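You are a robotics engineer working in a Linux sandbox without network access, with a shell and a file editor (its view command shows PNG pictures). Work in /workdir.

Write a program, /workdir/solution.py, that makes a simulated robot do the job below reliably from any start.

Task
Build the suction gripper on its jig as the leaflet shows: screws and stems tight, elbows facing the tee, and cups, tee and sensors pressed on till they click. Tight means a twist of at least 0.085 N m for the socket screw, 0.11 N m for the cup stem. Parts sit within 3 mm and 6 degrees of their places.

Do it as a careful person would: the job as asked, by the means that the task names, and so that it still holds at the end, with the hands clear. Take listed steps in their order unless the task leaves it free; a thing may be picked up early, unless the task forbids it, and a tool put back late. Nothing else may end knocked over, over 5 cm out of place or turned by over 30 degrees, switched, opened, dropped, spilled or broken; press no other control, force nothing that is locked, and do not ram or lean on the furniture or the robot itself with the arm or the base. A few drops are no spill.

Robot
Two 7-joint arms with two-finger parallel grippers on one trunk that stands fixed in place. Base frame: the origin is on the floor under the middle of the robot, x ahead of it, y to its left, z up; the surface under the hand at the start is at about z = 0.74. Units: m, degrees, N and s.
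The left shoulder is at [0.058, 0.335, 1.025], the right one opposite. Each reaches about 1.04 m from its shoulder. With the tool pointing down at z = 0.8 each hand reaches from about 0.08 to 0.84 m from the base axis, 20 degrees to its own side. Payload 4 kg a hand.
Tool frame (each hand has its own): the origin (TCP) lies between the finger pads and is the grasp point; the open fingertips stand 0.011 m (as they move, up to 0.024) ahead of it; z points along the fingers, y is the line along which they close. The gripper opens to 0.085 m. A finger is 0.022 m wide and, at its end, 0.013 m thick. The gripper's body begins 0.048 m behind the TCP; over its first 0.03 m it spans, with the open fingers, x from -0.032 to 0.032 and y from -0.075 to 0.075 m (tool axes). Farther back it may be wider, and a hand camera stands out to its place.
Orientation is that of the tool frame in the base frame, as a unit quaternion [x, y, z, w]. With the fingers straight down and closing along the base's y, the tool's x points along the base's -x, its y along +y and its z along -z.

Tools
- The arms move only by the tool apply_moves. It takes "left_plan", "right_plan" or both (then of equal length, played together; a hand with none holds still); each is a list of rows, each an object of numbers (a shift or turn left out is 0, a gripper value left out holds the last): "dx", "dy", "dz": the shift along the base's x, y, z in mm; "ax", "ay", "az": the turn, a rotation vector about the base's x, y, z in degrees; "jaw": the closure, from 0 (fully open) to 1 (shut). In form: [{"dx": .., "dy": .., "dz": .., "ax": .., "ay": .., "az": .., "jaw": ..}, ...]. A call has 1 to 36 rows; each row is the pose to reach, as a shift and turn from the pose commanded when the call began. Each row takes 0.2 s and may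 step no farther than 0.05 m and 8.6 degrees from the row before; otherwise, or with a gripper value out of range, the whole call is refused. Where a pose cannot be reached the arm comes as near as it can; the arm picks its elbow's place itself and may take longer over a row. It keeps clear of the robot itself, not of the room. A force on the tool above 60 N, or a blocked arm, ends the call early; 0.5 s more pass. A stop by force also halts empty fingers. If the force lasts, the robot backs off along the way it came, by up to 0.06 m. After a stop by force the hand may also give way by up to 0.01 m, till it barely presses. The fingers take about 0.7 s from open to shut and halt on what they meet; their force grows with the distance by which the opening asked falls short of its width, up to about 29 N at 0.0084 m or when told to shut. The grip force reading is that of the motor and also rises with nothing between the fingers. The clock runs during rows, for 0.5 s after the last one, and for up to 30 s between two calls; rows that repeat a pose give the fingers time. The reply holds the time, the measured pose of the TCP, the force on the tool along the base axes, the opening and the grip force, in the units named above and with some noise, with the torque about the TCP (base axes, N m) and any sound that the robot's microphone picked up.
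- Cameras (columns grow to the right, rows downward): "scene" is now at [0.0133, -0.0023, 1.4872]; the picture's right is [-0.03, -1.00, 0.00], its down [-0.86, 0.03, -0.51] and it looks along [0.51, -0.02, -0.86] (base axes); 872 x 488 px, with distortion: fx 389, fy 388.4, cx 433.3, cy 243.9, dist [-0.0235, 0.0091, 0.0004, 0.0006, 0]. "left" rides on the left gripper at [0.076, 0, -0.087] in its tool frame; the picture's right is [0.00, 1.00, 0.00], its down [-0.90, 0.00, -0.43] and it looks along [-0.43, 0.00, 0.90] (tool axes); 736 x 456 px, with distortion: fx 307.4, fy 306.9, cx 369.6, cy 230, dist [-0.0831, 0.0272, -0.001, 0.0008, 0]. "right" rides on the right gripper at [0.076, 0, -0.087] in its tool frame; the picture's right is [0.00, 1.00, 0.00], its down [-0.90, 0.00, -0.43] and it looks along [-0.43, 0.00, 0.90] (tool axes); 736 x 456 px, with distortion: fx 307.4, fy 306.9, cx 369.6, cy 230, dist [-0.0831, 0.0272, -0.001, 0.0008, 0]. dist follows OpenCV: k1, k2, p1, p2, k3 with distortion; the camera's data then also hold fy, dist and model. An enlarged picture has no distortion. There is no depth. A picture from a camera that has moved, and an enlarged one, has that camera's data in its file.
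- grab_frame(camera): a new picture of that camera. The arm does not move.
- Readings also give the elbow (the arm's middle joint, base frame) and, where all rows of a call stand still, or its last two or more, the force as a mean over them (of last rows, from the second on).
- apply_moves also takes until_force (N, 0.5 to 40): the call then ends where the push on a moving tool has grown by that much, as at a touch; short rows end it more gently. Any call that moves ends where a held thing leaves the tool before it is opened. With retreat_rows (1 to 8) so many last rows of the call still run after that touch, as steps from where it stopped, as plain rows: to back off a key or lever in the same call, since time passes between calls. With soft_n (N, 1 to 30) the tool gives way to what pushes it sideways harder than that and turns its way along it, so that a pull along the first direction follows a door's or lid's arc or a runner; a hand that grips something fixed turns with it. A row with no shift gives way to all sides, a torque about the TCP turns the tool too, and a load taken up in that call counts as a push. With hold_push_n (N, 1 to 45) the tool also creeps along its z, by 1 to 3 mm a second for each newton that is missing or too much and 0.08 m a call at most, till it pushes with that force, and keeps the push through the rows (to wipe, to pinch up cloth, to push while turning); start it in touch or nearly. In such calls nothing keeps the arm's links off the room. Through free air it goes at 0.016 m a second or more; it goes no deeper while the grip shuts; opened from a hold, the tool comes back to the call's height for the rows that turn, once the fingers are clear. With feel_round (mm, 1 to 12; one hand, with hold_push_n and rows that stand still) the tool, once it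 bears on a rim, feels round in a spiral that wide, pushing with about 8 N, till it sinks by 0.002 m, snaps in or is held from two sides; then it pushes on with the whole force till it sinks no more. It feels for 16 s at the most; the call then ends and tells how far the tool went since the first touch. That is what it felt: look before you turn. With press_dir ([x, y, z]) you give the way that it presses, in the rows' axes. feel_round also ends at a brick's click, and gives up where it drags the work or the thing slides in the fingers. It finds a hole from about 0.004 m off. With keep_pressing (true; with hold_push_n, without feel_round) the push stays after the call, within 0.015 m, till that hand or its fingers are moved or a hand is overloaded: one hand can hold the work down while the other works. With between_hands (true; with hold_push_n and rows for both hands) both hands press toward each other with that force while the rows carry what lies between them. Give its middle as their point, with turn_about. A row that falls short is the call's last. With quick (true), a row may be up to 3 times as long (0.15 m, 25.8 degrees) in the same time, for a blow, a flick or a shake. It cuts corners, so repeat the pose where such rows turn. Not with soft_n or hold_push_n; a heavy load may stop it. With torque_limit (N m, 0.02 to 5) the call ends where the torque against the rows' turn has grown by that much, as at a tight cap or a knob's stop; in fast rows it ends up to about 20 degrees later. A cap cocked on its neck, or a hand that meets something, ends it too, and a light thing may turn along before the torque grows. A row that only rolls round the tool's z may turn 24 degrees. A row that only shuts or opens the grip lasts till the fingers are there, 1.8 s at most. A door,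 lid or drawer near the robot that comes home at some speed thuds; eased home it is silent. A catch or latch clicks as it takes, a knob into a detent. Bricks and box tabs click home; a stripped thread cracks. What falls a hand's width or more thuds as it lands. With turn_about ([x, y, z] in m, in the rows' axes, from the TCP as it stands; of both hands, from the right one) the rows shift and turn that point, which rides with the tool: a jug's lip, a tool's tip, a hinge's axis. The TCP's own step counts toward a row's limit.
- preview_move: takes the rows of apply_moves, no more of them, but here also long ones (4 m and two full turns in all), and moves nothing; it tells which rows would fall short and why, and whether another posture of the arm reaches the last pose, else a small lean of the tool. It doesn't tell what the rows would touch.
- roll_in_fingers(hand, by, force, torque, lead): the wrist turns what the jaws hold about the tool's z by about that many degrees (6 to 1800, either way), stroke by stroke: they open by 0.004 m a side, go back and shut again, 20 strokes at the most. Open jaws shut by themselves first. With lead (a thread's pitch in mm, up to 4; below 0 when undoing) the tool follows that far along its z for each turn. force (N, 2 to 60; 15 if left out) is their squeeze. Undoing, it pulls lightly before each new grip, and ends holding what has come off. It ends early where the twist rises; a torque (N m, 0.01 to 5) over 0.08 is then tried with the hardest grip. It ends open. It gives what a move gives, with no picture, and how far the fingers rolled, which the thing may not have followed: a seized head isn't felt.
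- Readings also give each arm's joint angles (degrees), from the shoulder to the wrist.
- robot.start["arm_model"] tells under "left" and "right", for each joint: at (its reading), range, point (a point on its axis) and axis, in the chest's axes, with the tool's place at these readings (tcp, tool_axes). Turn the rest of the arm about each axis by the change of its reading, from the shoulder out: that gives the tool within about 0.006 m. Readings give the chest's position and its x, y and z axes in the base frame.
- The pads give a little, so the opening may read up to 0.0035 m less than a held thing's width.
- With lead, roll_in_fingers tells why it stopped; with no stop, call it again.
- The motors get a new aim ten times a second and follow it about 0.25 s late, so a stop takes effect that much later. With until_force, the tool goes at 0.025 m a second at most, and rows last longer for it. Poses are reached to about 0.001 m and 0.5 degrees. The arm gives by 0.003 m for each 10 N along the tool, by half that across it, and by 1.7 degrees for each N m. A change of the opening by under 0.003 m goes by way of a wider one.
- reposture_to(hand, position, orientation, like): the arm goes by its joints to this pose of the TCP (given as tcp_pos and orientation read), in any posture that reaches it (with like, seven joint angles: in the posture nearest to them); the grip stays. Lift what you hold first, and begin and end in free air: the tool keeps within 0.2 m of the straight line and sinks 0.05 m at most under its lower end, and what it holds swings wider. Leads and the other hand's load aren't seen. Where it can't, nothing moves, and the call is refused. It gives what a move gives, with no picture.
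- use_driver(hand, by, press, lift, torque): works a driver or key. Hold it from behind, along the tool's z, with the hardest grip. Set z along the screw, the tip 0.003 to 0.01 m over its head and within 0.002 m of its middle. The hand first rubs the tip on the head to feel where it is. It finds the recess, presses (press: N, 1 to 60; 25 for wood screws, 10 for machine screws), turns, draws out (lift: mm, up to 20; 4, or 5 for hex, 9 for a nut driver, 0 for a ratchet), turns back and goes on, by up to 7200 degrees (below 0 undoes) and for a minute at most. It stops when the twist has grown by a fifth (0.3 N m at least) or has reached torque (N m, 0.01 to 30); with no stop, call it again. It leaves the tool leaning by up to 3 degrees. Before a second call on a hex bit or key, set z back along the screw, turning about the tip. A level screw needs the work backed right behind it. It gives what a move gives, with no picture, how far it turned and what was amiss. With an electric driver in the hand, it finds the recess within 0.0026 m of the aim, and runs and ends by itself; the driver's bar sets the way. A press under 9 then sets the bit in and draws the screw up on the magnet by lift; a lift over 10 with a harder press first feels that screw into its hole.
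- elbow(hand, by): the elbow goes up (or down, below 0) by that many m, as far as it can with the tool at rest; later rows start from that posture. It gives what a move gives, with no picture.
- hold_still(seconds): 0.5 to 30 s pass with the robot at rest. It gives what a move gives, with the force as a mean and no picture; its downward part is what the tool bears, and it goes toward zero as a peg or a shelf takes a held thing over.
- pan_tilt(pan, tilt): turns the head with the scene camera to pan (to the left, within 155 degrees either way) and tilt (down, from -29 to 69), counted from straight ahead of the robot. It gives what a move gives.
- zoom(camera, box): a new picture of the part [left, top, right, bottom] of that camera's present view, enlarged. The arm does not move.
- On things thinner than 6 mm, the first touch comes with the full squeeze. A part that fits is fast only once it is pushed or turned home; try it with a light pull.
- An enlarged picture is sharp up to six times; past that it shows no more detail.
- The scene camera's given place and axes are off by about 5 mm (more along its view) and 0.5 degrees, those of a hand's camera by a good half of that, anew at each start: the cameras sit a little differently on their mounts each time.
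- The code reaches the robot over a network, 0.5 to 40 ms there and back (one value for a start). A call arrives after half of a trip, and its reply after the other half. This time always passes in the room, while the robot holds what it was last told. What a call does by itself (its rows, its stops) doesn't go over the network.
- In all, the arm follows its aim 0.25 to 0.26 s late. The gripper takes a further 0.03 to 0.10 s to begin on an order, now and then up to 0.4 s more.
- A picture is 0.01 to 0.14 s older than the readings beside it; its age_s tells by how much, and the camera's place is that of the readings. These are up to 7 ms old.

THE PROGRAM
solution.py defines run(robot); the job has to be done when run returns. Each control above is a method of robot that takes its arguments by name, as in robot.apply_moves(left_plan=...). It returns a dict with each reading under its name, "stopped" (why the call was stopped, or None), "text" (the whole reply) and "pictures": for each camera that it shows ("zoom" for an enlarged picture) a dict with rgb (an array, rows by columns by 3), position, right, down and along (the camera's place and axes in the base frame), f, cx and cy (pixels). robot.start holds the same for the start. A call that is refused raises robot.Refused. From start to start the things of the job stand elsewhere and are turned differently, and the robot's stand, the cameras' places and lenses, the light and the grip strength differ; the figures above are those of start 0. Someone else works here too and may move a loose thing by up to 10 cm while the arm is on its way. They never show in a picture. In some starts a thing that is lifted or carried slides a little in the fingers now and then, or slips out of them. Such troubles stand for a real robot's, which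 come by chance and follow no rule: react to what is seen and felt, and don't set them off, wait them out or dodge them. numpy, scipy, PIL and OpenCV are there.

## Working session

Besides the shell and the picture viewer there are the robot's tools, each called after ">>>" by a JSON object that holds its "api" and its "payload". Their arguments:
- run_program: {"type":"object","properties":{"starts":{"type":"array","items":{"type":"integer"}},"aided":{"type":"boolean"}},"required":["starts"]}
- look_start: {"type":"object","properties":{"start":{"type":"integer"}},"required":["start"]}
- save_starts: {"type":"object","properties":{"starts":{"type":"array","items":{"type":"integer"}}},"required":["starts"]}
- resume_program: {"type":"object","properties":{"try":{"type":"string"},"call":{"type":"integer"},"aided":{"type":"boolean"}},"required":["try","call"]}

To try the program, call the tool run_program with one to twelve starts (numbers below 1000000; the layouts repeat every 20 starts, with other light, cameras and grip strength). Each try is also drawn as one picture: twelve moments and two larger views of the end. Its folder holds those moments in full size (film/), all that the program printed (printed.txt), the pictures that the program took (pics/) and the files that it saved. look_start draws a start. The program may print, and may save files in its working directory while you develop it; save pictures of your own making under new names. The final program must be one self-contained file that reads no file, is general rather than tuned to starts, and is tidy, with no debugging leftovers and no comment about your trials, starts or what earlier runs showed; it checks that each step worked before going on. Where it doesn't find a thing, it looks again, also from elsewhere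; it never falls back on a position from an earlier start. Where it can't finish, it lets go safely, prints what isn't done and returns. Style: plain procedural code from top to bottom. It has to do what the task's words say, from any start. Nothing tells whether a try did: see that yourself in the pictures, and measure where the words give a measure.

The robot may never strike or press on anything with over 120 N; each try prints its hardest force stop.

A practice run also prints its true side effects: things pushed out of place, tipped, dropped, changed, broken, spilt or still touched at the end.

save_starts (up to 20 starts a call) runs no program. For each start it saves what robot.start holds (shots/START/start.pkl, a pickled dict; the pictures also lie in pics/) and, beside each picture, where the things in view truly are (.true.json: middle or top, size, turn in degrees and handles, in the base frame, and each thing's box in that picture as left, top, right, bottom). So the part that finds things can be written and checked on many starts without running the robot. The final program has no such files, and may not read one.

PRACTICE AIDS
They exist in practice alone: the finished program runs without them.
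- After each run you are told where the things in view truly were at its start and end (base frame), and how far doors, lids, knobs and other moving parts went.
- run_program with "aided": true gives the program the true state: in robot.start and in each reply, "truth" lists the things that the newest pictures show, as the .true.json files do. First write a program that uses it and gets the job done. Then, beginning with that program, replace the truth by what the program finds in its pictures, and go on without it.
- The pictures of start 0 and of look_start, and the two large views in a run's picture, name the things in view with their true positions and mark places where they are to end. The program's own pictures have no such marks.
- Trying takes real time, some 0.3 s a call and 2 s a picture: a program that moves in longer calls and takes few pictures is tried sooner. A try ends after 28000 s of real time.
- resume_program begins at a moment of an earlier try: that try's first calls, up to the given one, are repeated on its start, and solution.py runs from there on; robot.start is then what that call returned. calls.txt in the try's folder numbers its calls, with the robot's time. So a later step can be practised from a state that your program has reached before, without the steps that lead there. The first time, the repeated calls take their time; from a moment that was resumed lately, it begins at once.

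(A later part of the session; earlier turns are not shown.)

>>> {"api": "run_program", "payload": {"starts": [1,2,3,4,5,6,7,8], "aided": true}}

```text
start 1: the program ran to its end; ended at 102 s after 92 calls; force stops 0; side effects: none; picture: runs/012_start1/film.png
truly, at the start (base frame, m): head block middle [0.364, -0.306, 0.76], turned 177.0 degrees; cross bar middle [0.62, -0.1, 0.76], turned -90.0 degrees; dowel pin middle [0.425, 0.075, 0.757], turned -86.0 degrees; banjo elbow middle [0.56, -0.138, 0.746], turned -68.0 degrees; brass spacer middle [0.557, -0.042, 0.745], turned -124.0 degrees; dowel pin middle [0.48, 0.078, 0.757], turned -86.0 degrees; banjo elbow middle [0.578, -0.251, 0.746], turned 71.0 degrees; brass spacer middle [0.578, -0.395, 0.745], turned 128.0 degrees; socket screw middle [0.418, 0.182, 0.755], turned -86.0 degrees; socket screw middle [0.421, 0.128, 0.755], turned -86.0 degrees; cup stem middle [0.473, 0.186, 0.772], turned -86.0 degrees; cup stem middle [0.476, 0.132, 0.772], turned -86.0 degrees; suction cup middle [0.467, -0.377, 0.749], turned 115.0 degrees; suction cup middle [0.547, -0.343, 0.749], turned 2.0 degrees; plate sensor middle [0.528, 0.189, 0.773], turned -86.0 degrees; plate sensor middle [0.531, 0.135, 0.773], turned -86.0 degrees
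truly, at the end (base frame, m): head block middle [0.364, -0.306, 0.76], turned 177.0 degrees; cross bar middle [0.62, -0.1, 0.76], turned -90.0 degrees; dowel pin middle [0.425, 0.075, 0.757], turned -87.0 degrees; banjo elbow middle [0.56, -0.138, 0.746], turned -68.0 degrees; brass spacer middle [0.559, -0.043, 0.745], turned -124.0 degrees; dowel pin middle [0.48, 0.078, 0.757], turned -86.0 degrees; banjo elbow middle [0.578, -0.251, 0.746], turned 71.0 degrees; brass spacer middle [0.578, -0.395, 0.745], turned 128.0 degrees; socket screw middle [0.418, 0.182, 0.755], turned -86.0 degrees; socket screw middle [0.421, 0.129, 0.755], turned -86.0 degrees; cup stem middle [0.473, 0.186, 0.772], turned -86.0 degrees; cup stem middle [0.476, 0.132, 0.772], turned -86.0 degrees; suction cup middle [0.466, -0.377, 0.749], turned 115.0 degrees; suction cup middle [0.547, -0.343, 0.749], turned 2.0 degrees; plate sensor middle [0.528, 0.189, 0.773], turned -87.0 degrees; plate sensor middle [0.531, 0.135, 0.773], turned -86.0 degrees

start 2: the program ran to its end; ended at 108 s after 104 calls; force stops 0; side effects: none; picture: runs/012_start2/film.png
truly, at the start (base frame, m): head block middle [0.348, -0.359, 0.76], turned 84.0 degrees; cross bar middle [0.545, -0.048, 0.76], turned -82.0 degrees; dowel pin middle [0.31, 0.219, 0.757], turned -103.0 degrees; banjo elbow middle [0.379, -0.145, 0.746], turned -121.0 degrees; brass spacer middle [0.519, -0.246, 0.745], turned 171.0 degrees; dowel pin middle [0.364, 0.207, 0.757], turned -103.0 degrees; banjo elbow middle [0.488, -0.365, 0.746], turned -58.0 degrees; brass spacer middle [0.288, -0.119, 0.745], turned -4.0 degrees; socket screw middle [0.335, 0.325, 0.755], turned -103.0 degrees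; socket screw middle [0.322, 0.272, 0.755], turned -103.0 degrees; cup stem middle [0.388, 0.312, 0.772], turned -103.0 degrees; cup stem middle [0.376, 0.26, 0.772], turned -103.0 degrees; suction cup middle [0.616, -0.017, 0.749], turned -74.0 degrees; suction cup middle [0.29, -0.024, 0.749], turned 104.0 degrees; plate sensor middle [0.442, 0.3, 0.773], turned -103.0 degrees; plate sensor middle [0.43, 0.247, 0.773], turned -103.0 degrees
truly, at the end (base frame, m): head block middle [0.35, -0.358, 0.76], turned 84.0 degrees; cross bar middle [0.543, -0.05, 0.76], turned -82.0 degrees; dowel pin middle [0.311, 0.219, 0.757], turned -103.0 degrees; banjo elbow middle [0.379, -0.145, 0.746], turned -121.0 degrees; brass spacer middle [0.52, -0.246, 0.745], turned 173.0 degrees; dowel pin middle [0.364, 0.207, 0.757], turned -103.0 degrees; banjo elbow middle [0.488, -0.365, 0.746], turned -58.0 degrees; brass spacer middle [0.288, -0.119, 0.745], turned -4.0 degrees; socket screw middle [0.335, 0.325, 0.755], turned -103.0 degrees; socket screw middle [0.322, 0.272, 0.755], turned -103.0 degrees; cup stem middle [0.388, 0.312, 0.772], turned -103.0 degrees; cup stem middle [0.376, 0.26, 0.772], turned -103.0 degrees; suction cup middle [0.616, -0.017, 0.749], turned -74.0 degrees; suction cup middle [0.289, -0.025, 0.749], turned 104.0 degrees; plate sensor middle [0.442, 0.3, 0.773], turned -103.0 degrees; plate sensor middle [0.429, 0.248, 0.773], turned -103.0 degrees

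start 3: the program ran to its end; ended at 111 s after 92 calls; force stops 0; side effects: none; picture: runs/012_start3/film.png
truly, at the start (base frame, m): head block middle [0.581, -0.169, 0.76], turned 168.0 degrees; cross bar middle [0.679, 0.038, 0.76], turned -89.0 degrees; dowel pin middle [0.486, 0.245, 0.757], turned -92.0 degrees; banjo elbow middle [0.504, -0.138, 0.746], turned 118.0 degrees; brass spacer middle [0.68, -0.184, 0.745], turned -97.0 degrees; dowel pin middle [0.541, 0.242, 0.757], turned -92.0 degrees; banjo elbow middle [0.407, 0.075, 0.746], turned 126.0 degrees; brass spacer middle [0.689, -0.105, 0.745], turned -137.0 degrees; socket screw middle [0.49, 0.353, 0.755], turned -92.0 degrees; socket screw middle [0.488, 0.299, 0.755], turned -92.0 degrees; cup stem middle [0.545, 0.35, 0.772], turned -92.0 degrees; cup stem middle [0.543, 0.296, 0.772], turned -92.0 degrees; suction cup middle [0.454, -0.294, 0.749], turned -42.0 degrees; suction cup middle [0.595, 0.006, 0.749], turned -178.0 degrees; plate sensor middle [0.6, 0.348, 0.773], turned -92.0 degrees; plate sensor middle [0.598, 0.294, 0.773], turned -92.0 degrees
truly, at the end (base frame, m): head block middle [0.505, -0.217, 0.76], turned 24.0 degrees; cross bar middle [0.681, 0.039, 0.76], turned -89.0 degrees; dowel pin middle [0.434, 0.058, 0.744], turned 178.0 degrees; banjo elbow middle [0.504, -0.138, 0.746], turned 118.0 degrees; brass spacer middle [0.677, -0.184, 0.745], turned -99.0 degrees; dowel pin middle [0.541, 0.242, 0.757], turned -92.0 degrees; banjo elbow middle [0.407, 0.075, 0.746], turned 126.0 degrees; brass spacer middle [0.689, -0.105, 0.745], turned -137.0 degrees; socket screw middle [0.49, 0.353, 0.755], turned -92.0 degrees; socket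 screw middle [0.488, 0.299, 0.755], turned -92.0 degrees; cup stem middle [0.545, 0.35, 0.772], turned -92.0 degrees; cup stem middle [0.543, 0.296, 0.772], turned -92.0 degrees; suction cup middle [0.452, -0.295, 0.749], turned -43.0 degrees; suction cup middle [0.595, 0.006, 0.749], turned -178.0 degrees; plate sensor middle [0.6, 0.348, 0.773], turned -92.0 degrees; plate sensor middle [0.597, 0.295, 0.773], turned -92.0 degrees

start 4: the program ran to its end; ended at 109 s after 104 calls; force stops 0; side effects: none; picture: runs/012_start4/film.png
truly, at the start (base frame, m): head block middle [0.463, -0.307, 0.76], turned -147.0 degrees; cross bar middle [0.556, 0.067, 0.76], turned -95.0 degrees; dowel pin middle [0.377, 0.248, 0.757], turned -93.0 degrees; banjo elbow middle [0.3, -0.133, 0.746], turned 6.0 degrees; brass spacer middle [0.32, -0.169, 0.745], turned 117.0 degrees; dowel pin middle [0.432, 0.246, 0.757], turned -93.0 degrees; banjo elbow middle [0.562, -0.149, 0.746], turned -25.0 degrees; brass spacer middle [0.572, -0.066, 0.745], turned -47.0 degrees; socket screw middle [0.382, 0.356, 0.755], turned -93.0 degrees; socket screw middle [0.38, 0.302, 0.755], turned -93.0 degrees; cup stem middle [0.437, 0.354, 0.772], turned -93.0 degrees; cup stem middle [0.435, 0.3, 0.772], turned -93.0 degrees; suction cup middle [0.499, -0.157, 0.749], turned 170.0 degrees; suction cup middle [0.365, -0.139, 0.749], turned 158.0 degrees; plate sensor middle [0.492, 0.351, 0.773], turned -93.0 degrees; plate sensor middle [0.49, 0.297, 0.773], turned -93.0 degrees
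truly, at the end (base frame, m): head block middle [0.466, -0.307, 0.76], turned -147.0 degrees; cross bar middle [0.556, 0.07, 0.76], turned -95.0 degrees; dowel pin middle [0.377, 0.248, 0.757], turned -92.0 degrees; banjo elbow middle [0.3, -0.133, 0.746], turned 6.0 degrees; brass spacer middle [0.32, -0.168, 0.745], turned 116.0 degrees; dowel pin middle [0.432, 0.245, 0.757], turned -93.0 degrees; banjo elbow middle [0.562, -0.149, 0.746], turned -25.0 degrees; brass spacer middle [0.572, -0.066, 0.745], turned -47.0 degrees; socket screw middle [0.382, 0.356, 0.755], turned -93.0 degrees; socket screw middle [0.38, 0.302, 0.755], turned -93.0 degrees; cup stem middle [0.437, 0.353, 0.772], turned -93.0 degrees; cup stem middle [0.435, 0.299, 0.772], turned -93.0 degrees; suction cup middle [0.499, -0.157, 0.749], turned 170.0 degrees; suction cup middle [0.366, -0.139, 0.749], turned 158.0 degrees; plate sensor middle [0.492, 0.351, 0.773], turned -93.0 degrees; plate sensor middle [0.489, 0.296, 0.773], turned -93.0 degrees

start 5: the program ran to its end; ended at 104 s after 98 calls; force stops 0; side effects: none; picture: runs/012_start5/film.png
truly, at the start (base frame, m): head block middle [0.361, -0.024, 0.76], turned -96.0 degrees; cross bar middle [0.599, -0.073, 0.76], turned -97.0 degrees; dowel pin middle [0.426, 0.164, 0.757], turned -89.0 degrees; banjo elbow middle [0.663, 0.131, 0.746], turned 144.0 degrees; brass spacer middle [0.614, 0.107, 0.745], turned -63.0 degrees; dowel pin middle [0.481, 0.164, 0.757], turned -89.0 degrees; banjo elbow middle [0.354, -0.212, 0.746], turned 178.0 degrees; brass spacer middle [0.487, -0.274, 0.745], turned 143.0 degrees; socket screw middle [0.424, 0.271, 0.755], turned -89.0 degrees; socket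 screw middle [0.425, 0.217, 0.755], turned -89.0 degrees; cup stem middle [0.479, 0.272, 0.772], turned -89.0 degrees; cup stem middle [0.48, 0.218, 0.772], turned -89.0 degrees; suction cup middle [0.634, -0.212, 0.749], turned 55.0 degrees; suction cup middle [0.667, -0.082, 0.749], turned 157.0 degrees; plate sensor middle [0.534, 0.273, 0.773], turned -89.0 degrees; plate sensor middle [0.535, 0.219, 0.773], turned -89.0 degrees
truly, at the end (base frame, m): head block middle [0.361, -0.024, 0.76], turned -96.0 degrees; cross bar middle [0.599, -0.071, 0.76], turned -97.0 degrees; dowel pin middle [0.426, 0.164, 0.757], turned -89.0 degrees; banjo elbow middle [0.663, 0.131, 0.746], turned 144.0 degrees; brass spacer middle [0.614, 0.107, 0.745], turned -63.0 degrees; dowel pin middle [0.481, 0.164, 0.757], turned -89.0 degrees; banjo elbow middle [0.354, -0.212, 0.746], turned 178.0 degrees; brass spacer middle [0.485, -0.273, 0.745], turned 144.0 degrees; socket screw middle [0.424, 0.271, 0.755], turned -89.0 degrees; socket screw middle [0.425, 0.217, 0.755], turned -89.0 degrees; cup stem middle [0.479, 0.272, 0.772], turned -89.0 degrees; cup stem middle [0.479, 0.218, 0.772], turned -89.0 degrees; suction cup middle [0.547, -0.184, 0.749], turned 54.0 degrees; suction cup middle [0.667, -0.082, 0.749], turned 157.0 degrees; plate sensor middle [0.534, 0.273, 0.773], turned -89.0 degrees; plate sensor middle [0.511, 0.217, 0.765], turned -90.0 degrees

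start 6: the program ran to its end; ended at 120 s after 104 calls; force stops 0; side effects: none; picture: runs/012_start6/film.png
truly, at the start (base frame, m): head block middle [0.434, -0.308, 0.76], turned -117.0 degrees; cross bar middle [0.588, 0.026, 0.76], turned -88.0 degrees; dowel pin middle [0.386, 0.204, 0.757], turned -81.0 degrees; banjo elbow middle [0.353, 0.035, 0.746], turned -132.0 degrees; brass spacer middle [0.654, 0.131, 0.745], turned 67.0 degrees; dowel pin middle [0.441, 0.213, 0.757], turned -81.0 degrees; banjo elbow middle [0.539, -0.236, 0.746], turned -142.0 degrees; brass spacer middle [0.656, -0.222, 0.745], turned -112.0 degrees; socket screw middle [0.369, 0.311, 0.755], turned -81.0 degrees; socket screw middle [0.378, 0.257, 0.755], turned -81.0 degrees; cup stem middle [0.424, 0.319, 0.772], turned -81.0 degrees; cup stem middle [0.432, 0.266, 0.772], turned -81.0 degrees; suction cup middle [0.524, -0.148, 0.749], turned 53.0 degrees; suction cup middle [0.629, -0.284, 0.749], turned 28.0 degrees; plate sensor middle [0.478, 0.328, 0.773], turned -81.0 degrees; plate sensor middle [0.487, 0.275, 0.773], turned -81.0 degrees
truly, at the end (base frame, m): head block middle [0.434, -0.308, 0.76], turned -117.0 degrees; cross bar middle [0.588, 0.024, 0.76], turned -88.0 degrees; dowel pin middle [0.387, 0.204, 0.757], turned -81.0 degrees; banjo elbow middle [0.353, 0.035, 0.746], turned -132.0 degrees; brass spacer middle [0.654, 0.131, 0.745], turned 67.0 degrees; dowel pin middle [0.441, 0.212, 0.757], turned -81.0 degrees; banjo elbow middle [0.539, -0.236, 0.746], turned -142.0 degrees; brass spacer middle [0.658, -0.219, 0.745], turned -109.0 degrees; socket screw middle [0.369, 0.31, 0.755], turned -81.0 degrees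; socket screw middle [0.378, 0.257, 0.755], turned -81.0 degrees; cup stem middle [0.424, 0.319, 0.772], turned -81.0 degrees; cup stem middle [0.432, 0.266, 0.772], turned -81.0 degrees; suction cup middle [0.524, -0.148, 0.749], turned 53.0 degrees; suction cup middle [0.629, -0.284, 0.749], turned 28.0 degrees; plate sensor middle [0.478, 0.328, 0.773], turned -81.0 degrees; plate sensor middle [0.486, 0.274, 0.773], turned -80.0 degrees

start 7: the program ran to its end; ended at 113 s after 98 calls; force stops 0; side effects: none; picture: runs/012_start7/film.png
truly, at the start (base frame, m): head block middle [0.595, -0.129, 0.76], turned -88.0 degrees; cross bar middle [0.619, 0.014, 0.76], turned -88.0 degrees; dowel pin middle [0.383, 0.152, 0.757], turned -86.0 degrees; banjo elbow middle [0.348, -0.195, 0.746], turned 111.0 degrees; brass spacer middle [0.688, -0.187, 0.745], turned -161.0 degrees; dowel pin middle [0.438, 0.156, 0.757], turned -86.0 degrees; banjo elbow middle [0.53, -0.272, 0.746], turned -132.0 degrees; brass spacer middle [0.472, -0.132, 0.745], turned 36.0 degrees; socket screw middle [0.374, 0.26, 0.755], turned -86.0 degrees; socket screw middle [0.379, 0.206, 0.755], turned -86.0 degrees; cup stem middle [0.429, 0.264, 0.772], turned -86.0 degrees; cup stem middle [0.433, 0.21, 0.772], turned -86.0 degrees; suction cup middle [0.48, -0.342, 0.749], turned 49.0 degrees; suction cup middle [0.678, -0.113, 0.749], turned 23.0 degrees; plate sensor middle [0.484, 0.268, 0.773], turned -86.0 degrees; plate sensor middle [0.488, 0.214, 0.773], turned -86.0 degrees
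truly, at the end (base frame, m): head block middle [0.594, -0.129, 0.76], turned -88.0 degrees; cross bar middle [0.619, 0.016, 0.76], turned -85.0 degrees; dowel pin middle [0.383, 0.152, 0.757], turned -85.0 degrees; banjo elbow middle [0.348, -0.195, 0.746], turned 111.0 degrees; brass spacer middle [0.688, -0.187, 0.745], turned -161.0 degrees; dowel pin middle [0.438, 0.156, 0.757], turned -86.0 degrees; banjo elbow middle [0.53, -0.272, 0.746], turned -132.0 degrees; brass spacer middle [0.47, -0.132, 0.745], turned 36.0 degrees; socket screw middle [0.374, 0.26, 0.755], turned -86.0 degrees; socket screw middle [0.379, 0.206, 0.755], turned -86.0 degrees; cup stem middle [0.429, 0.264, 0.772], turned -86.0 degrees; cup stem middle [0.433, 0.21, 0.772], turned -86.0 degrees; suction cup middle [0.479, -0.341, 0.749], turned 49.0 degrees; suction cup middle [0.678, -0.113, 0.749], turned 23.0 degrees; plate sensor middle [0.484, 0.268, 0.773], turned -86.0 degrees; plate sensor middle [0.489, 0.215, 0.773], turned -86.0 degrees

start 8: the program ran to its end; ended at 95 s after 92 calls; force stops 0; side effects: none; picture: runs/012_start8/film.png
truly, at the start (base frame, m): head block middle [0.576, -0.18, 0.76], turned -3.0 degrees; cross bar middle [0.469, -0.066, 0.76], turned -95.0 degrees; dowel pin middle [0.338, 0.107, 0.757], turned -64.0 degrees; banjo elbow middle [0.555, 0.049, 0.746], turned -22.0 degrees; brass spacer middle [0.438, -0.331, 0.745], turned 123.0 degrees; dowel pin middle [0.388, 0.131, 0.757], turned -64.0 degrees; banjo elbow middle [0.239, -0.18, 0.746], turned -138.0 degrees; brass spacer middle [0.328, -0.275, 0.745], turned 112.0 degrees; socket screw middle [0.291, 0.204, 0.755], turned -64.0 degrees; socket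 screw middle [0.315, 0.156, 0.755], turned -64.0 degrees; cup stem middle [0.34, 0.228, 0.772], turned -64.0 degrees; cup stem middle [0.364, 0.18, 0.772], turned -64.0 degrees; suction cup middle [0.413, -0.29, 0.749], turned 114.0 degrees; suction cup middle [0.353, -0.216, 0.749], turned 134.0 degrees; plate sensor middle [0.39, 0.252, 0.773], turned -64.0 degrees; plate sensor middle [0.413, 0.204, 0.773], turned -64.0 degrees
truly, at the end (base frame, m): head block middle [0.551, -0.197, 0.76], turned -9.0 degrees; cross bar middle [0.435, -0.009, 0.754], turned -94.0 degrees; dowel pin middle [0.338, 0.107, 0.757], turned -64.0 degrees; banjo elbow middle [0.555, 0.049, 0.746], turned -22.0 degrees; brass spacer middle [0.438, -0.331, 0.745], turned 123.0 degrees; dowel pin middle [0.388, 0.131, 0.757], turned -64.0 degrees; banjo elbow middle [0.239, -0.18, 0.746], turned -138.0 degrees; brass spacer middle [0.406, -0.258, 0.745], turned 113.0 degrees; socket screw middle [0.291, 0.204, 0.755], turned -64.0 degrees; socket screw middle [0.315, 0.156, 0.755], turned -64.0 degrees; cup stem middle [0.34, 0.228, 0.772], turned -64.0 degrees; cup stem middle [0.364, 0.18, 0.772], turned -64.0 degrees; suction cup middle [0.413, -0.29, 0.749], turned 114.0 degrees; suction cup middle [0.353, -0.215, 0.749], turned 131.0 degrees; plate sensor middle [0.391, 0.252, 0.773], turned -64.0 degrees; plate sensor middle [0.413, 0.204, 0.773], turned -64.0 degrees
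```

```bash
cd /workdir; ls -d runs/* | tail -8; cat $(ls -d runs/* | tail -1)/out.txt
```

```text
runs/012_start1
runs/012_start2
runs/012_start3
runs/012_start4
runs/012_start5
runs/012_start6
runs/012_start7
runs/012_start8
block [0.576, -0.18, 0.76]
   above 7.0 [  1.  -1. 140.] yaw 90 tilt 0 op 0.0661 0.0 [0.576, -0.18, 0.76]  []
   grip 11.6 [-1.  0. 25.] yaw 90 tilt 0 op 0.0517 35.4 [0.576, -0.18, 0.76]  []
   up 13.6 [-17. -24. 141.] yaw 84 tilt 0 op 0.0001 28.7 [0.551, -0.197, 0.76] stopped in row 4 (right hand): the held thing left the tool; the commanded pose is now the measured one []
cup [0.353, -0.216, 0.749]
   above 19.3 [  2.  -0. 149.] yaw 134 tilt 0 op 0.0359 0.0 [0.353, -0.216, 0.749]  []
   grip 23.6 [ 2.  1. 16.] yaw 133 tilt 3 op 0.0212 35.4 [0.352, -0.215, 0.749]  []
   up 24.9 [ 2.  0. 15.] yaw 133 tilt 2 op 0.0212 35.1 [0.349, -0.215, 0.886]  []
   carried 27.0 [ 1.  1. 15.] yaw 132 tilt 2 op 0.0212 34.7 [0.421, 0.001, 0.884]  []
   back 30.2 [ 0.  0. 15.] yaw 132 tilt 2 op 0.0212 34.4 [0.35, -0.215, 0.768]  []
pin [0.338, 0.107, 0.757]
   above 37.1 [  0.  -0. 144.] yaw 270 tilt 0 op 0.0222 0.1 [0.338, 0.107, 0.757]  []
   grip 41.2 [ 2. -1. 27.] yaw 270 tilt 2 op 0.0077 35.1 [0.338, 0.106, 0.757]  []
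   up 42.6 [ 1. -0. 28.] yaw 271 tilt 2 op 0.0077 34.7 [0.338, 0.107, 0.873]  []
   carried 44.0 [ 1. -0. 27.] yaw 270 tilt 2 op 0.0077 35.1 [0.42, -0.002, 0.873]  []
   back 46.5 [ 1.  1. 29.] yaw 271 tilt 2 op 0.0077 34.8 [0.336, 0.106, 0.773]  []
spacer [0.328, -0.275, 0.745]
   above 53.7 [ -0.  -1. 153.] yaw 112 tilt 0 op 0.0299 0.1 [0.328, -0.275, 0.745]  []
   grip 57.6 [-76.  17.  23.] yaw 113 tilt 0 op 0.0 26.8 [0.406, -0.258, 0.745]  []
   up 58.9 [-80.  17. 155.] yaw 113 tilt 0 op 0.0 27.0 [0.406, -0.258, 0.745]  []
sensor [0.39, 0.252, 0.773]
   above 63.8 [ -1.  -2. 128.] yaw 270 tilt 0 op 0.0263 0.0 [0.39, 0.252, 0.773]  []
   grip 67.5 [-1.  1. 38.] yaw 270 tilt 1 op 0.0121 35.2 [0.39, 0.252, 0.774]  []
   up 68.7 [ 1.  1. 37.] yaw 270 tilt 1 op 0.0121 35.0 [0.391, 0.253, 0.864]  []
   carried 70.8 [-1.  1. 38.] yaw 270 tilt 1 op 0.0121 34.7 [0.42, 0.001, 0.863]  []
   back 74.2 [-1.  0. 37.] yaw 270 tilt 1 op 0.0121 35.2 [0.389, 0.253, 0.791]  []
bar [0.469, -0.066, 0.76]
   above 82.4 [ -1.  -1. 140.] yaw 360 tilt 0 op 0.0581 0.0 [0.469, -0.066, 0.76]  []
   grip 86.7 [-1.  0. 19.] yaw 0 tilt 0 op 0.0441 34.6 [0.468, -0.066, 0.76]  []
   up 88.0 [-0. -0. 19.] yaw 360 tilt 1 op 0.0441 34.8 [0.47, -0.068, 0.882]  []
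   carried 89.1 [ -1. -19.  67.] yaw 0 tilt 37 op 0.0331 0.0 [0.4, 0.003, 0.832]  []
   back 91.2 [ 52. -39.  42.] yaw 1 tilt 21 op 0.0002 28.4 [0.435, -0.009, 0.754]  []
```

```bash
cd /workdir; ls; ls dev runs; nproc; free -g
```

```text
dev
mont.py
pics
runs
shots
solution.py
start0
stats.py
v
dev:
an1.py
an2.py
an3.py
an4.py
an5.py
an6.py
an7.py
base.py
fit.py
mont.py
probe.py
show.py

runs:
001_start0
003_start0
004_start0
005_start0
006_start0
007_start0
008_start0
009_start0
010_start0
011_start0
012_start1
012_start2
012_start3
012_start4
012_start5
012_start6
012_start7
012_start8
2
               total        used        free      shared  buff/cache   available
Mem:               3           0           3           0           0           3
Swap:              0           0           0
```

```bash
cd /workdir; cat dev/base.py dev/probe.py dev/fit.py dev/an5.py
```

```text
import numpy as np, pickle, time, os, cv2
from scipy.spatial.transform import Rotation as Rot
S={}
LOG=[]
def down(yaw,tilt=0):
    return Rot.from_euler('z',yaw,degrees=True)*Rot.from_euler('y',tilt,degrees=True)*Rot.from_quat([0,1,0,0])
def init(robot):
    S['robot']=robot; S['r']=robot.start; call('hold_still',seconds=0.5)
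def call(name,**kw):
    r=getattr(S['robot'],name)(**kw)
    if 'left_tcp_pos' in r: S['r']=r
    return r
def pose(hand):
    r=S['r']; return np.array(r[hand+'_tcp_pos']),Rot.from_quat(r[hand+'_orientation'])
def go(hand,p,R=None,jaw=None,step=35,**kw):
    p0,R0=pose(hand)
    if R is None: R=R0
    d=(np.array(p)-p0)*1000; rv=np.degrees((R*R0.inv()).as_rotvec())
    n=int(max(np.linalg.norm(d)/step,np.linalg.norm(rv)/8))+1
    rows=[]
    for i in range(1,n+1):
        f=i/n
        row=dict(dx=d[0]*f,dy=d[1]*f,dz=d[2]*f,ax=rv[0]*f,ay=rv[1]*f,az=rv[2]*f)
        if jaw is not None: row['jaw']=jaw
        rows.append(row)
    return call('apply_moves',**{hand+'_plan':rows},**kw)
def brief(hand,tag=''):
    r=S['r']
    extra=[l for l in r['text'].split('\n') if not l.startswith(('left_','right_','chest','head','clock','left joints','right joints'))]
    print(tag,r['clock'],r[hand+'_tcp_pos'],'rv',np.round(np.degrees((pose(hand)[1]*down(0).inv()).as_rotvec()),1),'F',r.get(hand+'_mean force',r[hand+'_wrist_force']),'T',r[hand+'_ft_torque'],'op',r[hand+'_opening'],r[hand+'_gripper_force'],*extra)
def snap(hand,tag,box=None):
    r=call('grab_frame',camera=hand) if box is None else call('zoom',camera=hand,box=[float(b) for b in box])
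    pic=dict(list(r['pictures'].values())[0])
    LOG.append((tag,hand,{k:v for k,v in S['r'].items() if k!='pictures'},pic))
    return pic
def proj(pic,P):
    d=np.asarray(P,float)-pic['position']
    z=d@pic['along']; x=d@pic['right']/z; y=d@pic['down']/z
    if 'dist' in pic:
        k1,k2,p1,p2,k3=pic['dist']; r2=x*x+y*y; g=1+k1*r2+k2*r2*r2+k3*r2**3
        x,y=x*g+2*p1*x*y+p2*(r2+2*x*x),y*g+p1*(r2+2*y*y)+2*p2*x*y
    return np.stack([pic['f']*x+pic['cx'],pic.get('fy',pic['f'])*y+pic['cy']],-1)
def campic(hand):
    p,R=pose(hand); c=dict(S['robot'].start['pictures'][hand])
    c.update(position=p+R.apply([0.076,0,-0.087]),right=R.apply([0,1,0]),down=R.apply([-0.9024,0,-0.4308]),along=R.apply([-0.4308,0,0.9024]))
    return c
def zoomat(hand,tag,P,k):
    u,v=proj(campic(hand),P); w,h=368/k,228/k
    u=np.clip(u,w,736-w); v=np.clip(v,h,456-h)
    return snap(hand,tag,[u-w,v-h,u+w,v+h])
def save():
    pickle.dump(LOG,open('log.pkl','wb'))
def tip(w): return 11+np.sqrt(57.15**2-(w/2-5.9)**2)-43.77
def jaw(w): return float(np.clip((85.3-w)/85.7,0,1))
def mm(hand,p,yaw=None,**kw): return go(hand,np.array(p)/1000,None if yaw is None else down(yaw),**kw)
def rel(hand,d,n=1,**kw): return call('apply_moves',**{hand+'_plan':[dict(dx=d[0]*(i+1)/n,dy=d[1]*(i+1)/n,dz=d[2]*(i+1)/n) for i in range(n)]},**kw)
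def grip(hand,j): return call('apply_moves',**{hand+'_plan':[dict(jaw=j)]*2})
def pick(hand,xy,yaw,tz,w,tag):
    z=tz+tip(w)
    mm(hand,[*xy,900],yaw,jaw=jaw(w+16)); mm(hand,[*xy,z+20],yaw); mm(hand,[*xy,z],yaw,step=10)
    grip(hand,1); brief(hand,tag+' grip')
    rel(hand,[0,0,20],3); mm(hand,[*xy,910],yaw); brief(hand,tag+' up')
    snap(hand,tag+' held',[280,200,460,312])
def insert(hand,xy,yaw,z,depth,tag,push=10,feel=4):
    mm(hand,[*xy,max(z+20,910)],yaw); mm(hand,[*xy,z+10],yaw); mm(hand,[*xy,z+3],yaw); brief(hand,tag+' hover')
    snap(hand,tag+' hover',[250,180,490,328])
    rel(hand,[0,0,-depth-6],int(depth/3)+2,until_force=5); brief(hand,tag+' down')
    if pose(hand)[0][2]*1000>z-depth+2.5:
        call('apply_moves',**{hand+'_plan':[{}]*3},hold_push_n=push,feel_round=feel); brief(hand,tag+' feel')
def leave(hand,w,tag):
    grip(hand,jaw(w+8)); brief(hand,tag+' open'); rel(hand,[0,0,60],3); r=snap(hand,tag+' done',[220,110,520,296])
def truth(*names):
    r=call('grab_frame',camera='scene')
    for t in r.get('truth',[]):
        if t['name'].split()[-1] in names: print('   T',t['name'],t['centre'],t['yaw'],t['tilt'],t['foot_top_z'])
J=np.array([410.2,50.7])
import numpy as np, cv2
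from scipy.optimize import least_squares
from scipy.spatial.transform import Rotation as Rot
from scipy.ndimage import gaussian_filter1d
from base import proj
def circle(x,y,z,r,n=24,a0=0,a1=360):
    a=np.radians(np.linspace(a0,a1,n,endpoint=False))
    return np.c_[x+r*np.cos(a),y+r*np.sin(a),np.full(n,z),-np.sin(a),np.cos(a),np.zeros(n)]
def line(a,b,n=20):
    a=np.array(a,float);b=np.array(b,float); t=(np.arange(n)+0.5)/n
    return np.c_[a+np.outer(t,b-a),np.tile((b-a)/np.linalg.norm(b-a),(n,1))]
def rect(lx,ly,z,n=20,x=0,y=0):
    c=[(x+lx/2,y-ly/2,z),(x+lx/2,y+ly/2,z),(x-lx/2,y+ly/2,z),(x-lx/2,y-ly/2,z)]
    return np.vstack([line(c[i],c[(i+1)%4],n) for i in range(4)])
def place(M,x,y,z,yaw):
    R=Rot.from_euler('z',yaw,degrees=True).as_matrix()
    return np.c_[M[:,:3]@R.T/1000+np.array([x,y,z])/1000,M[:,3:]@R.T]
def find(pic,W,reach):
    uv=proj(pic,W[:,:3]); t=proj(pic,W[:,:3]+W[:,3:]*1e-4)-uv; t/=np.linalg.norm(t,axis=1,keepdims=True); n=np.c_[t[:,1],-t[:,0]]
    s=np.arange(-reach-2,reach+2.01,0.5)
    if 'f32' not in pic: pic['f32']=cv2.GaussianBlur(pic['rgb'].astype(np.float32),(0,0),0.8)
    pr=0
    for o in (-1.5,0,1.5):
        q=(uv[:,None]+s[None,:,None]*n[:,None]+o*t[:,None]).astype(np.float32)
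        pr=pr+cv2.remap(pic['f32'],q[...,0],q[...,1],cv2.INTER_LINEAR,borderMode=cv2.BORDER_REPLICATE)/3
    g=np.linalg.norm(gaussian_filter1d(pr,1.2,axis=1,order=1,mode='nearest'),axis=2)*2
    k=np.argmax(g[:,4:-4],1)+4; i=np.arange(len(k))
    a,b,c=g[i,k-1],g[i,k],g[i,k+1]
    off=s[k]+0.25*(a-c)/np.minimum(a-2*b+c,-1e-6)
    H,Wd=pic['rgb'].shape[:2]
    ok=(b>3)&(b>=a)&(b>=c)&(uv[:,0]>3)&(uv[:,0]<Wd-4)&(uv[:,1]>3)&(uv[:,1]<H-4)
    return uv+off[:,None]*n,n,ok
def fit(pics,model,x0,reaches=(25,12,6,3,2),prior=None):
    """model(x,i)->world pts"""
    x=np.array(x0,float)
    for reach in reaches:
        F=[find(p,model(x,i),reach) for i,p in enumerate(pics)]
        def res(x):
            r=[((proj(p,model(x,i)[:,:3])-q)*n).sum(1)[ok] for i,(p,(q,n,ok)) in enumerate(zip(pics,F))]
            if prior is not None: r.append((x-x0)*prior)
            return np.concatenate(r)
        s=least_squares(res,x,loss='cauchy',f_scale=max(reach/5,0.4)); x=s.x
    return x,float(np.median(np.abs(s.fun))),float((np.abs(s.fun)<1).sum()/sum(len(f[2]) for f in F))
def draw(pic,W,col=(255,0,255),im=None):
    im=pic['rgb'].copy() if im is None else im
    for u,v in proj(pic,W[:,:3]):
        if abs(u)<5000 and abs(v)<5000: cv2.circle(im,(int(round(u*16)),int(round(v*16))),20,col,-1,cv2.LINE_AA,4)
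    return im
C0=np.array([[0,1,0],[-0.9024,0,-0.4308],[-0.4308,0,0.9024]]).T
def toolpic(pic,e=np.zeros(6)):
    q=dict(pic); C=Rot.from_rotvec(np.radians(e[3:6])).as_matrix()@C0
    q.update(position=(np.array([76,0,-87])+e[:3])/1000,right=C[:,0],down=C[:,1],along=C[:,2]); return q
def tensor(pic,sig):
    key=('J',sig)
    if key not in pic:
        f=cv2.GaussianBlur(np.sqrt(pic['rgb'].astype(np.float32)+4),(0,0),1.0)
        gx=cv2.Sobel(f,cv2.CV_32F,1,0)/8; gy=cv2.Sobel(f,cv2.CV_32F,0,1)/8
        a=(gx*gx-gy*gy).sum(2); b=2*(gx*gy).sum(2); m=np.sqrt(np.hypot(a,b))+1e-6
        w=1/(m*(m+0.15))
        pic[key]=cv2.GaussianBlur(np.dstack([a*w,b*w]),(0,0),sig)
    return pic[key]
def score(pic,W,shifts,sig):
    uv=proj(pic,W[:,:3]); t=proj(pic,W[:,:3]+W[:,3:]*1e-4)-uv; a=2*np.arctan2(t[:,1],t[:,0])
    q=proj(pic,W[None,:,:3]+shifts[:,None]/1000).astype(np.float32)
    J=cv2.remap(tensor(pic,sig),q[...,0],q[...,1],cv2.INTER_LINEAR)
    return -(J[...,0]*np.cos(a)+J[...,1]*np.sin(a)).mean(1)
def grid(rx,ry,rz,st):
    ax=[np.arange(-r,r+1e-6,st) if r else [0] for r in (rx,ry,rz)]
    return np.stack(np.meshgrid(*ax),-1).reshape(-1,3).astype(float)
E0={'left':np.array([2.3,-1.55,-3.99,-.01,-.02,-.18]),'right':np.array([2,-1.53,-2.52,-.27,-.07,-.29])}
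def corr(entry,E=E0):
    tag,h,r,pic=entry; e=E[h]; q=dict(pic)
    Rt=np.stack([pic['right'],pic['down'],pic['along']],1)@C0.T
    R2=Rot.from_quat(r[h+'_orientation']).as_matrix()
    p=(pic['position']+np.array(r[h+'_tcp_pos'])+R2@[0.076,0,-0.087])/2
    C=Rt@Rot.from_rotvec(np.radians(e[3:])).as_matrix()@C0
    q.update(position=p+Rt@e[:3]/1000,right=C[:,0],down=C[:,1],along=C[:,2]); return q
def ray(pic,u,v):
    d=pic['along']+pic['right']*(u-pic['cx'])/pic['f']+pic['down']*(v-pic['cy'])/pic['f']; return d
def onz(pic,u,v,z):
    d=ray(pic,u,v); p=pic['position']*1000; return p+d*(z-p[2])/d[2]
def onaxis(pic,u,v,xy):
    d=ray(pic,u,v); p=pic['position']*1000; n=np.r_[xy[:2]-p[:2],0]; n/=np.linalg.norm(n)
    q=p+d*((np.r_[xy[:2],0]-p)@n)/(d@n); return np.array([(q-np.r_[xy[:2],0])@np.cross([0,0,1],n),q[2]])
import pickle,sys; sys.path.insert(0,'dev')
from fit import *; from mont import mont
np.set_printoptions(suppress=True,precision=2,linewidth=170)
L=pickle.load(open('runs/006_start0/log.pkl','rb'))
def fingers(w,d,dz=0):
    t1,t2,zb,zt,t0=d; out=[]
    for s in(-1,1):
        out+=[line((11,s*(w/2+t1),-25+dz),(11,s*(w/2+t1),4+dz),20),line((11,s*(w/2+t2),-25+dz),(11,s*(w/2+t2),4+dz),20),
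              line((11,s*(w/2+2),zb+dz),(11,s*(w/2+7),zb+dz),10),line((-11,s*(w/2+t0),-20+dz),(-11,s*(w/2+t0),2+dz),15),
              line((-5,s*(w/2+t0),zt+dz),(5,s*(w/2+t0),zt+dz),10)]
    return np.vstack(out)
def inv(M,e):
    R=Rot.from_rotvec(np.radians(e[3:6])).inv().as_matrix(); c=np.array([76,0,-87.])
    return np.c_[((M[:,:3]-c-e[:3])@R.T+c)/1000,M[:,3:]@R.T]
d0=[1.2,7.5,-26.5,11,0]
ims=[]
for b in (0,7):
    pics=[toolpic(L[b+i][3]) for i in (0,1,2)]
    w=L[b][2][L[b][1]+'_opening']*1000
    G=grid(8,8,8,0.8); sc=score(pics[0],inv(fingers(w,d0),np.zeros(6)),-G,2.5); e=np.r_[G[sc.argmax()],0,0,0]; print(e,sc.max())
    x,m,q=fit(pics,lambda x,i:inv(fingers(w,d0),x),e,reaches=(8,6,4),prior=np.array([0,0,0,3,3,3])); print(x,m,q)
    x,m,q=fit(pics,lambda x,i:inv(fingers(w,np.r_[x[6:9],11,0]),x),np.r_[x,d0[:3]],reaches=(6,4,3,2),prior=np.array([0,0,0,3,3,3,0,0,0])); print(x,m,q)
    ims.append(draw(pics[1],inv(fingers(w,np.r_[x[6:9],11,0]),x)))
    d=np.r_[x[6:9],11,0]; e=x[:6]
    for i,dz in ((3,10),(4,13),(5,13)):
        p=toolpic(L[b+i][3]); w2=L[b+i][2][L[b][1]+'_opening']*1000
        y,m,q=fit([p],lambda y,i:inv(fingers(y[0],d,y[1])+[0,y[2],0,0,0,0],e),[w2,dz,0],reaches=(8,6,4,3)); print('  ',w2,y,m,q)
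    ims.append(draw(p,inv(fingers(y[0],d,y[1]),e)))
mont(ims[:2],'v/a.png')
```

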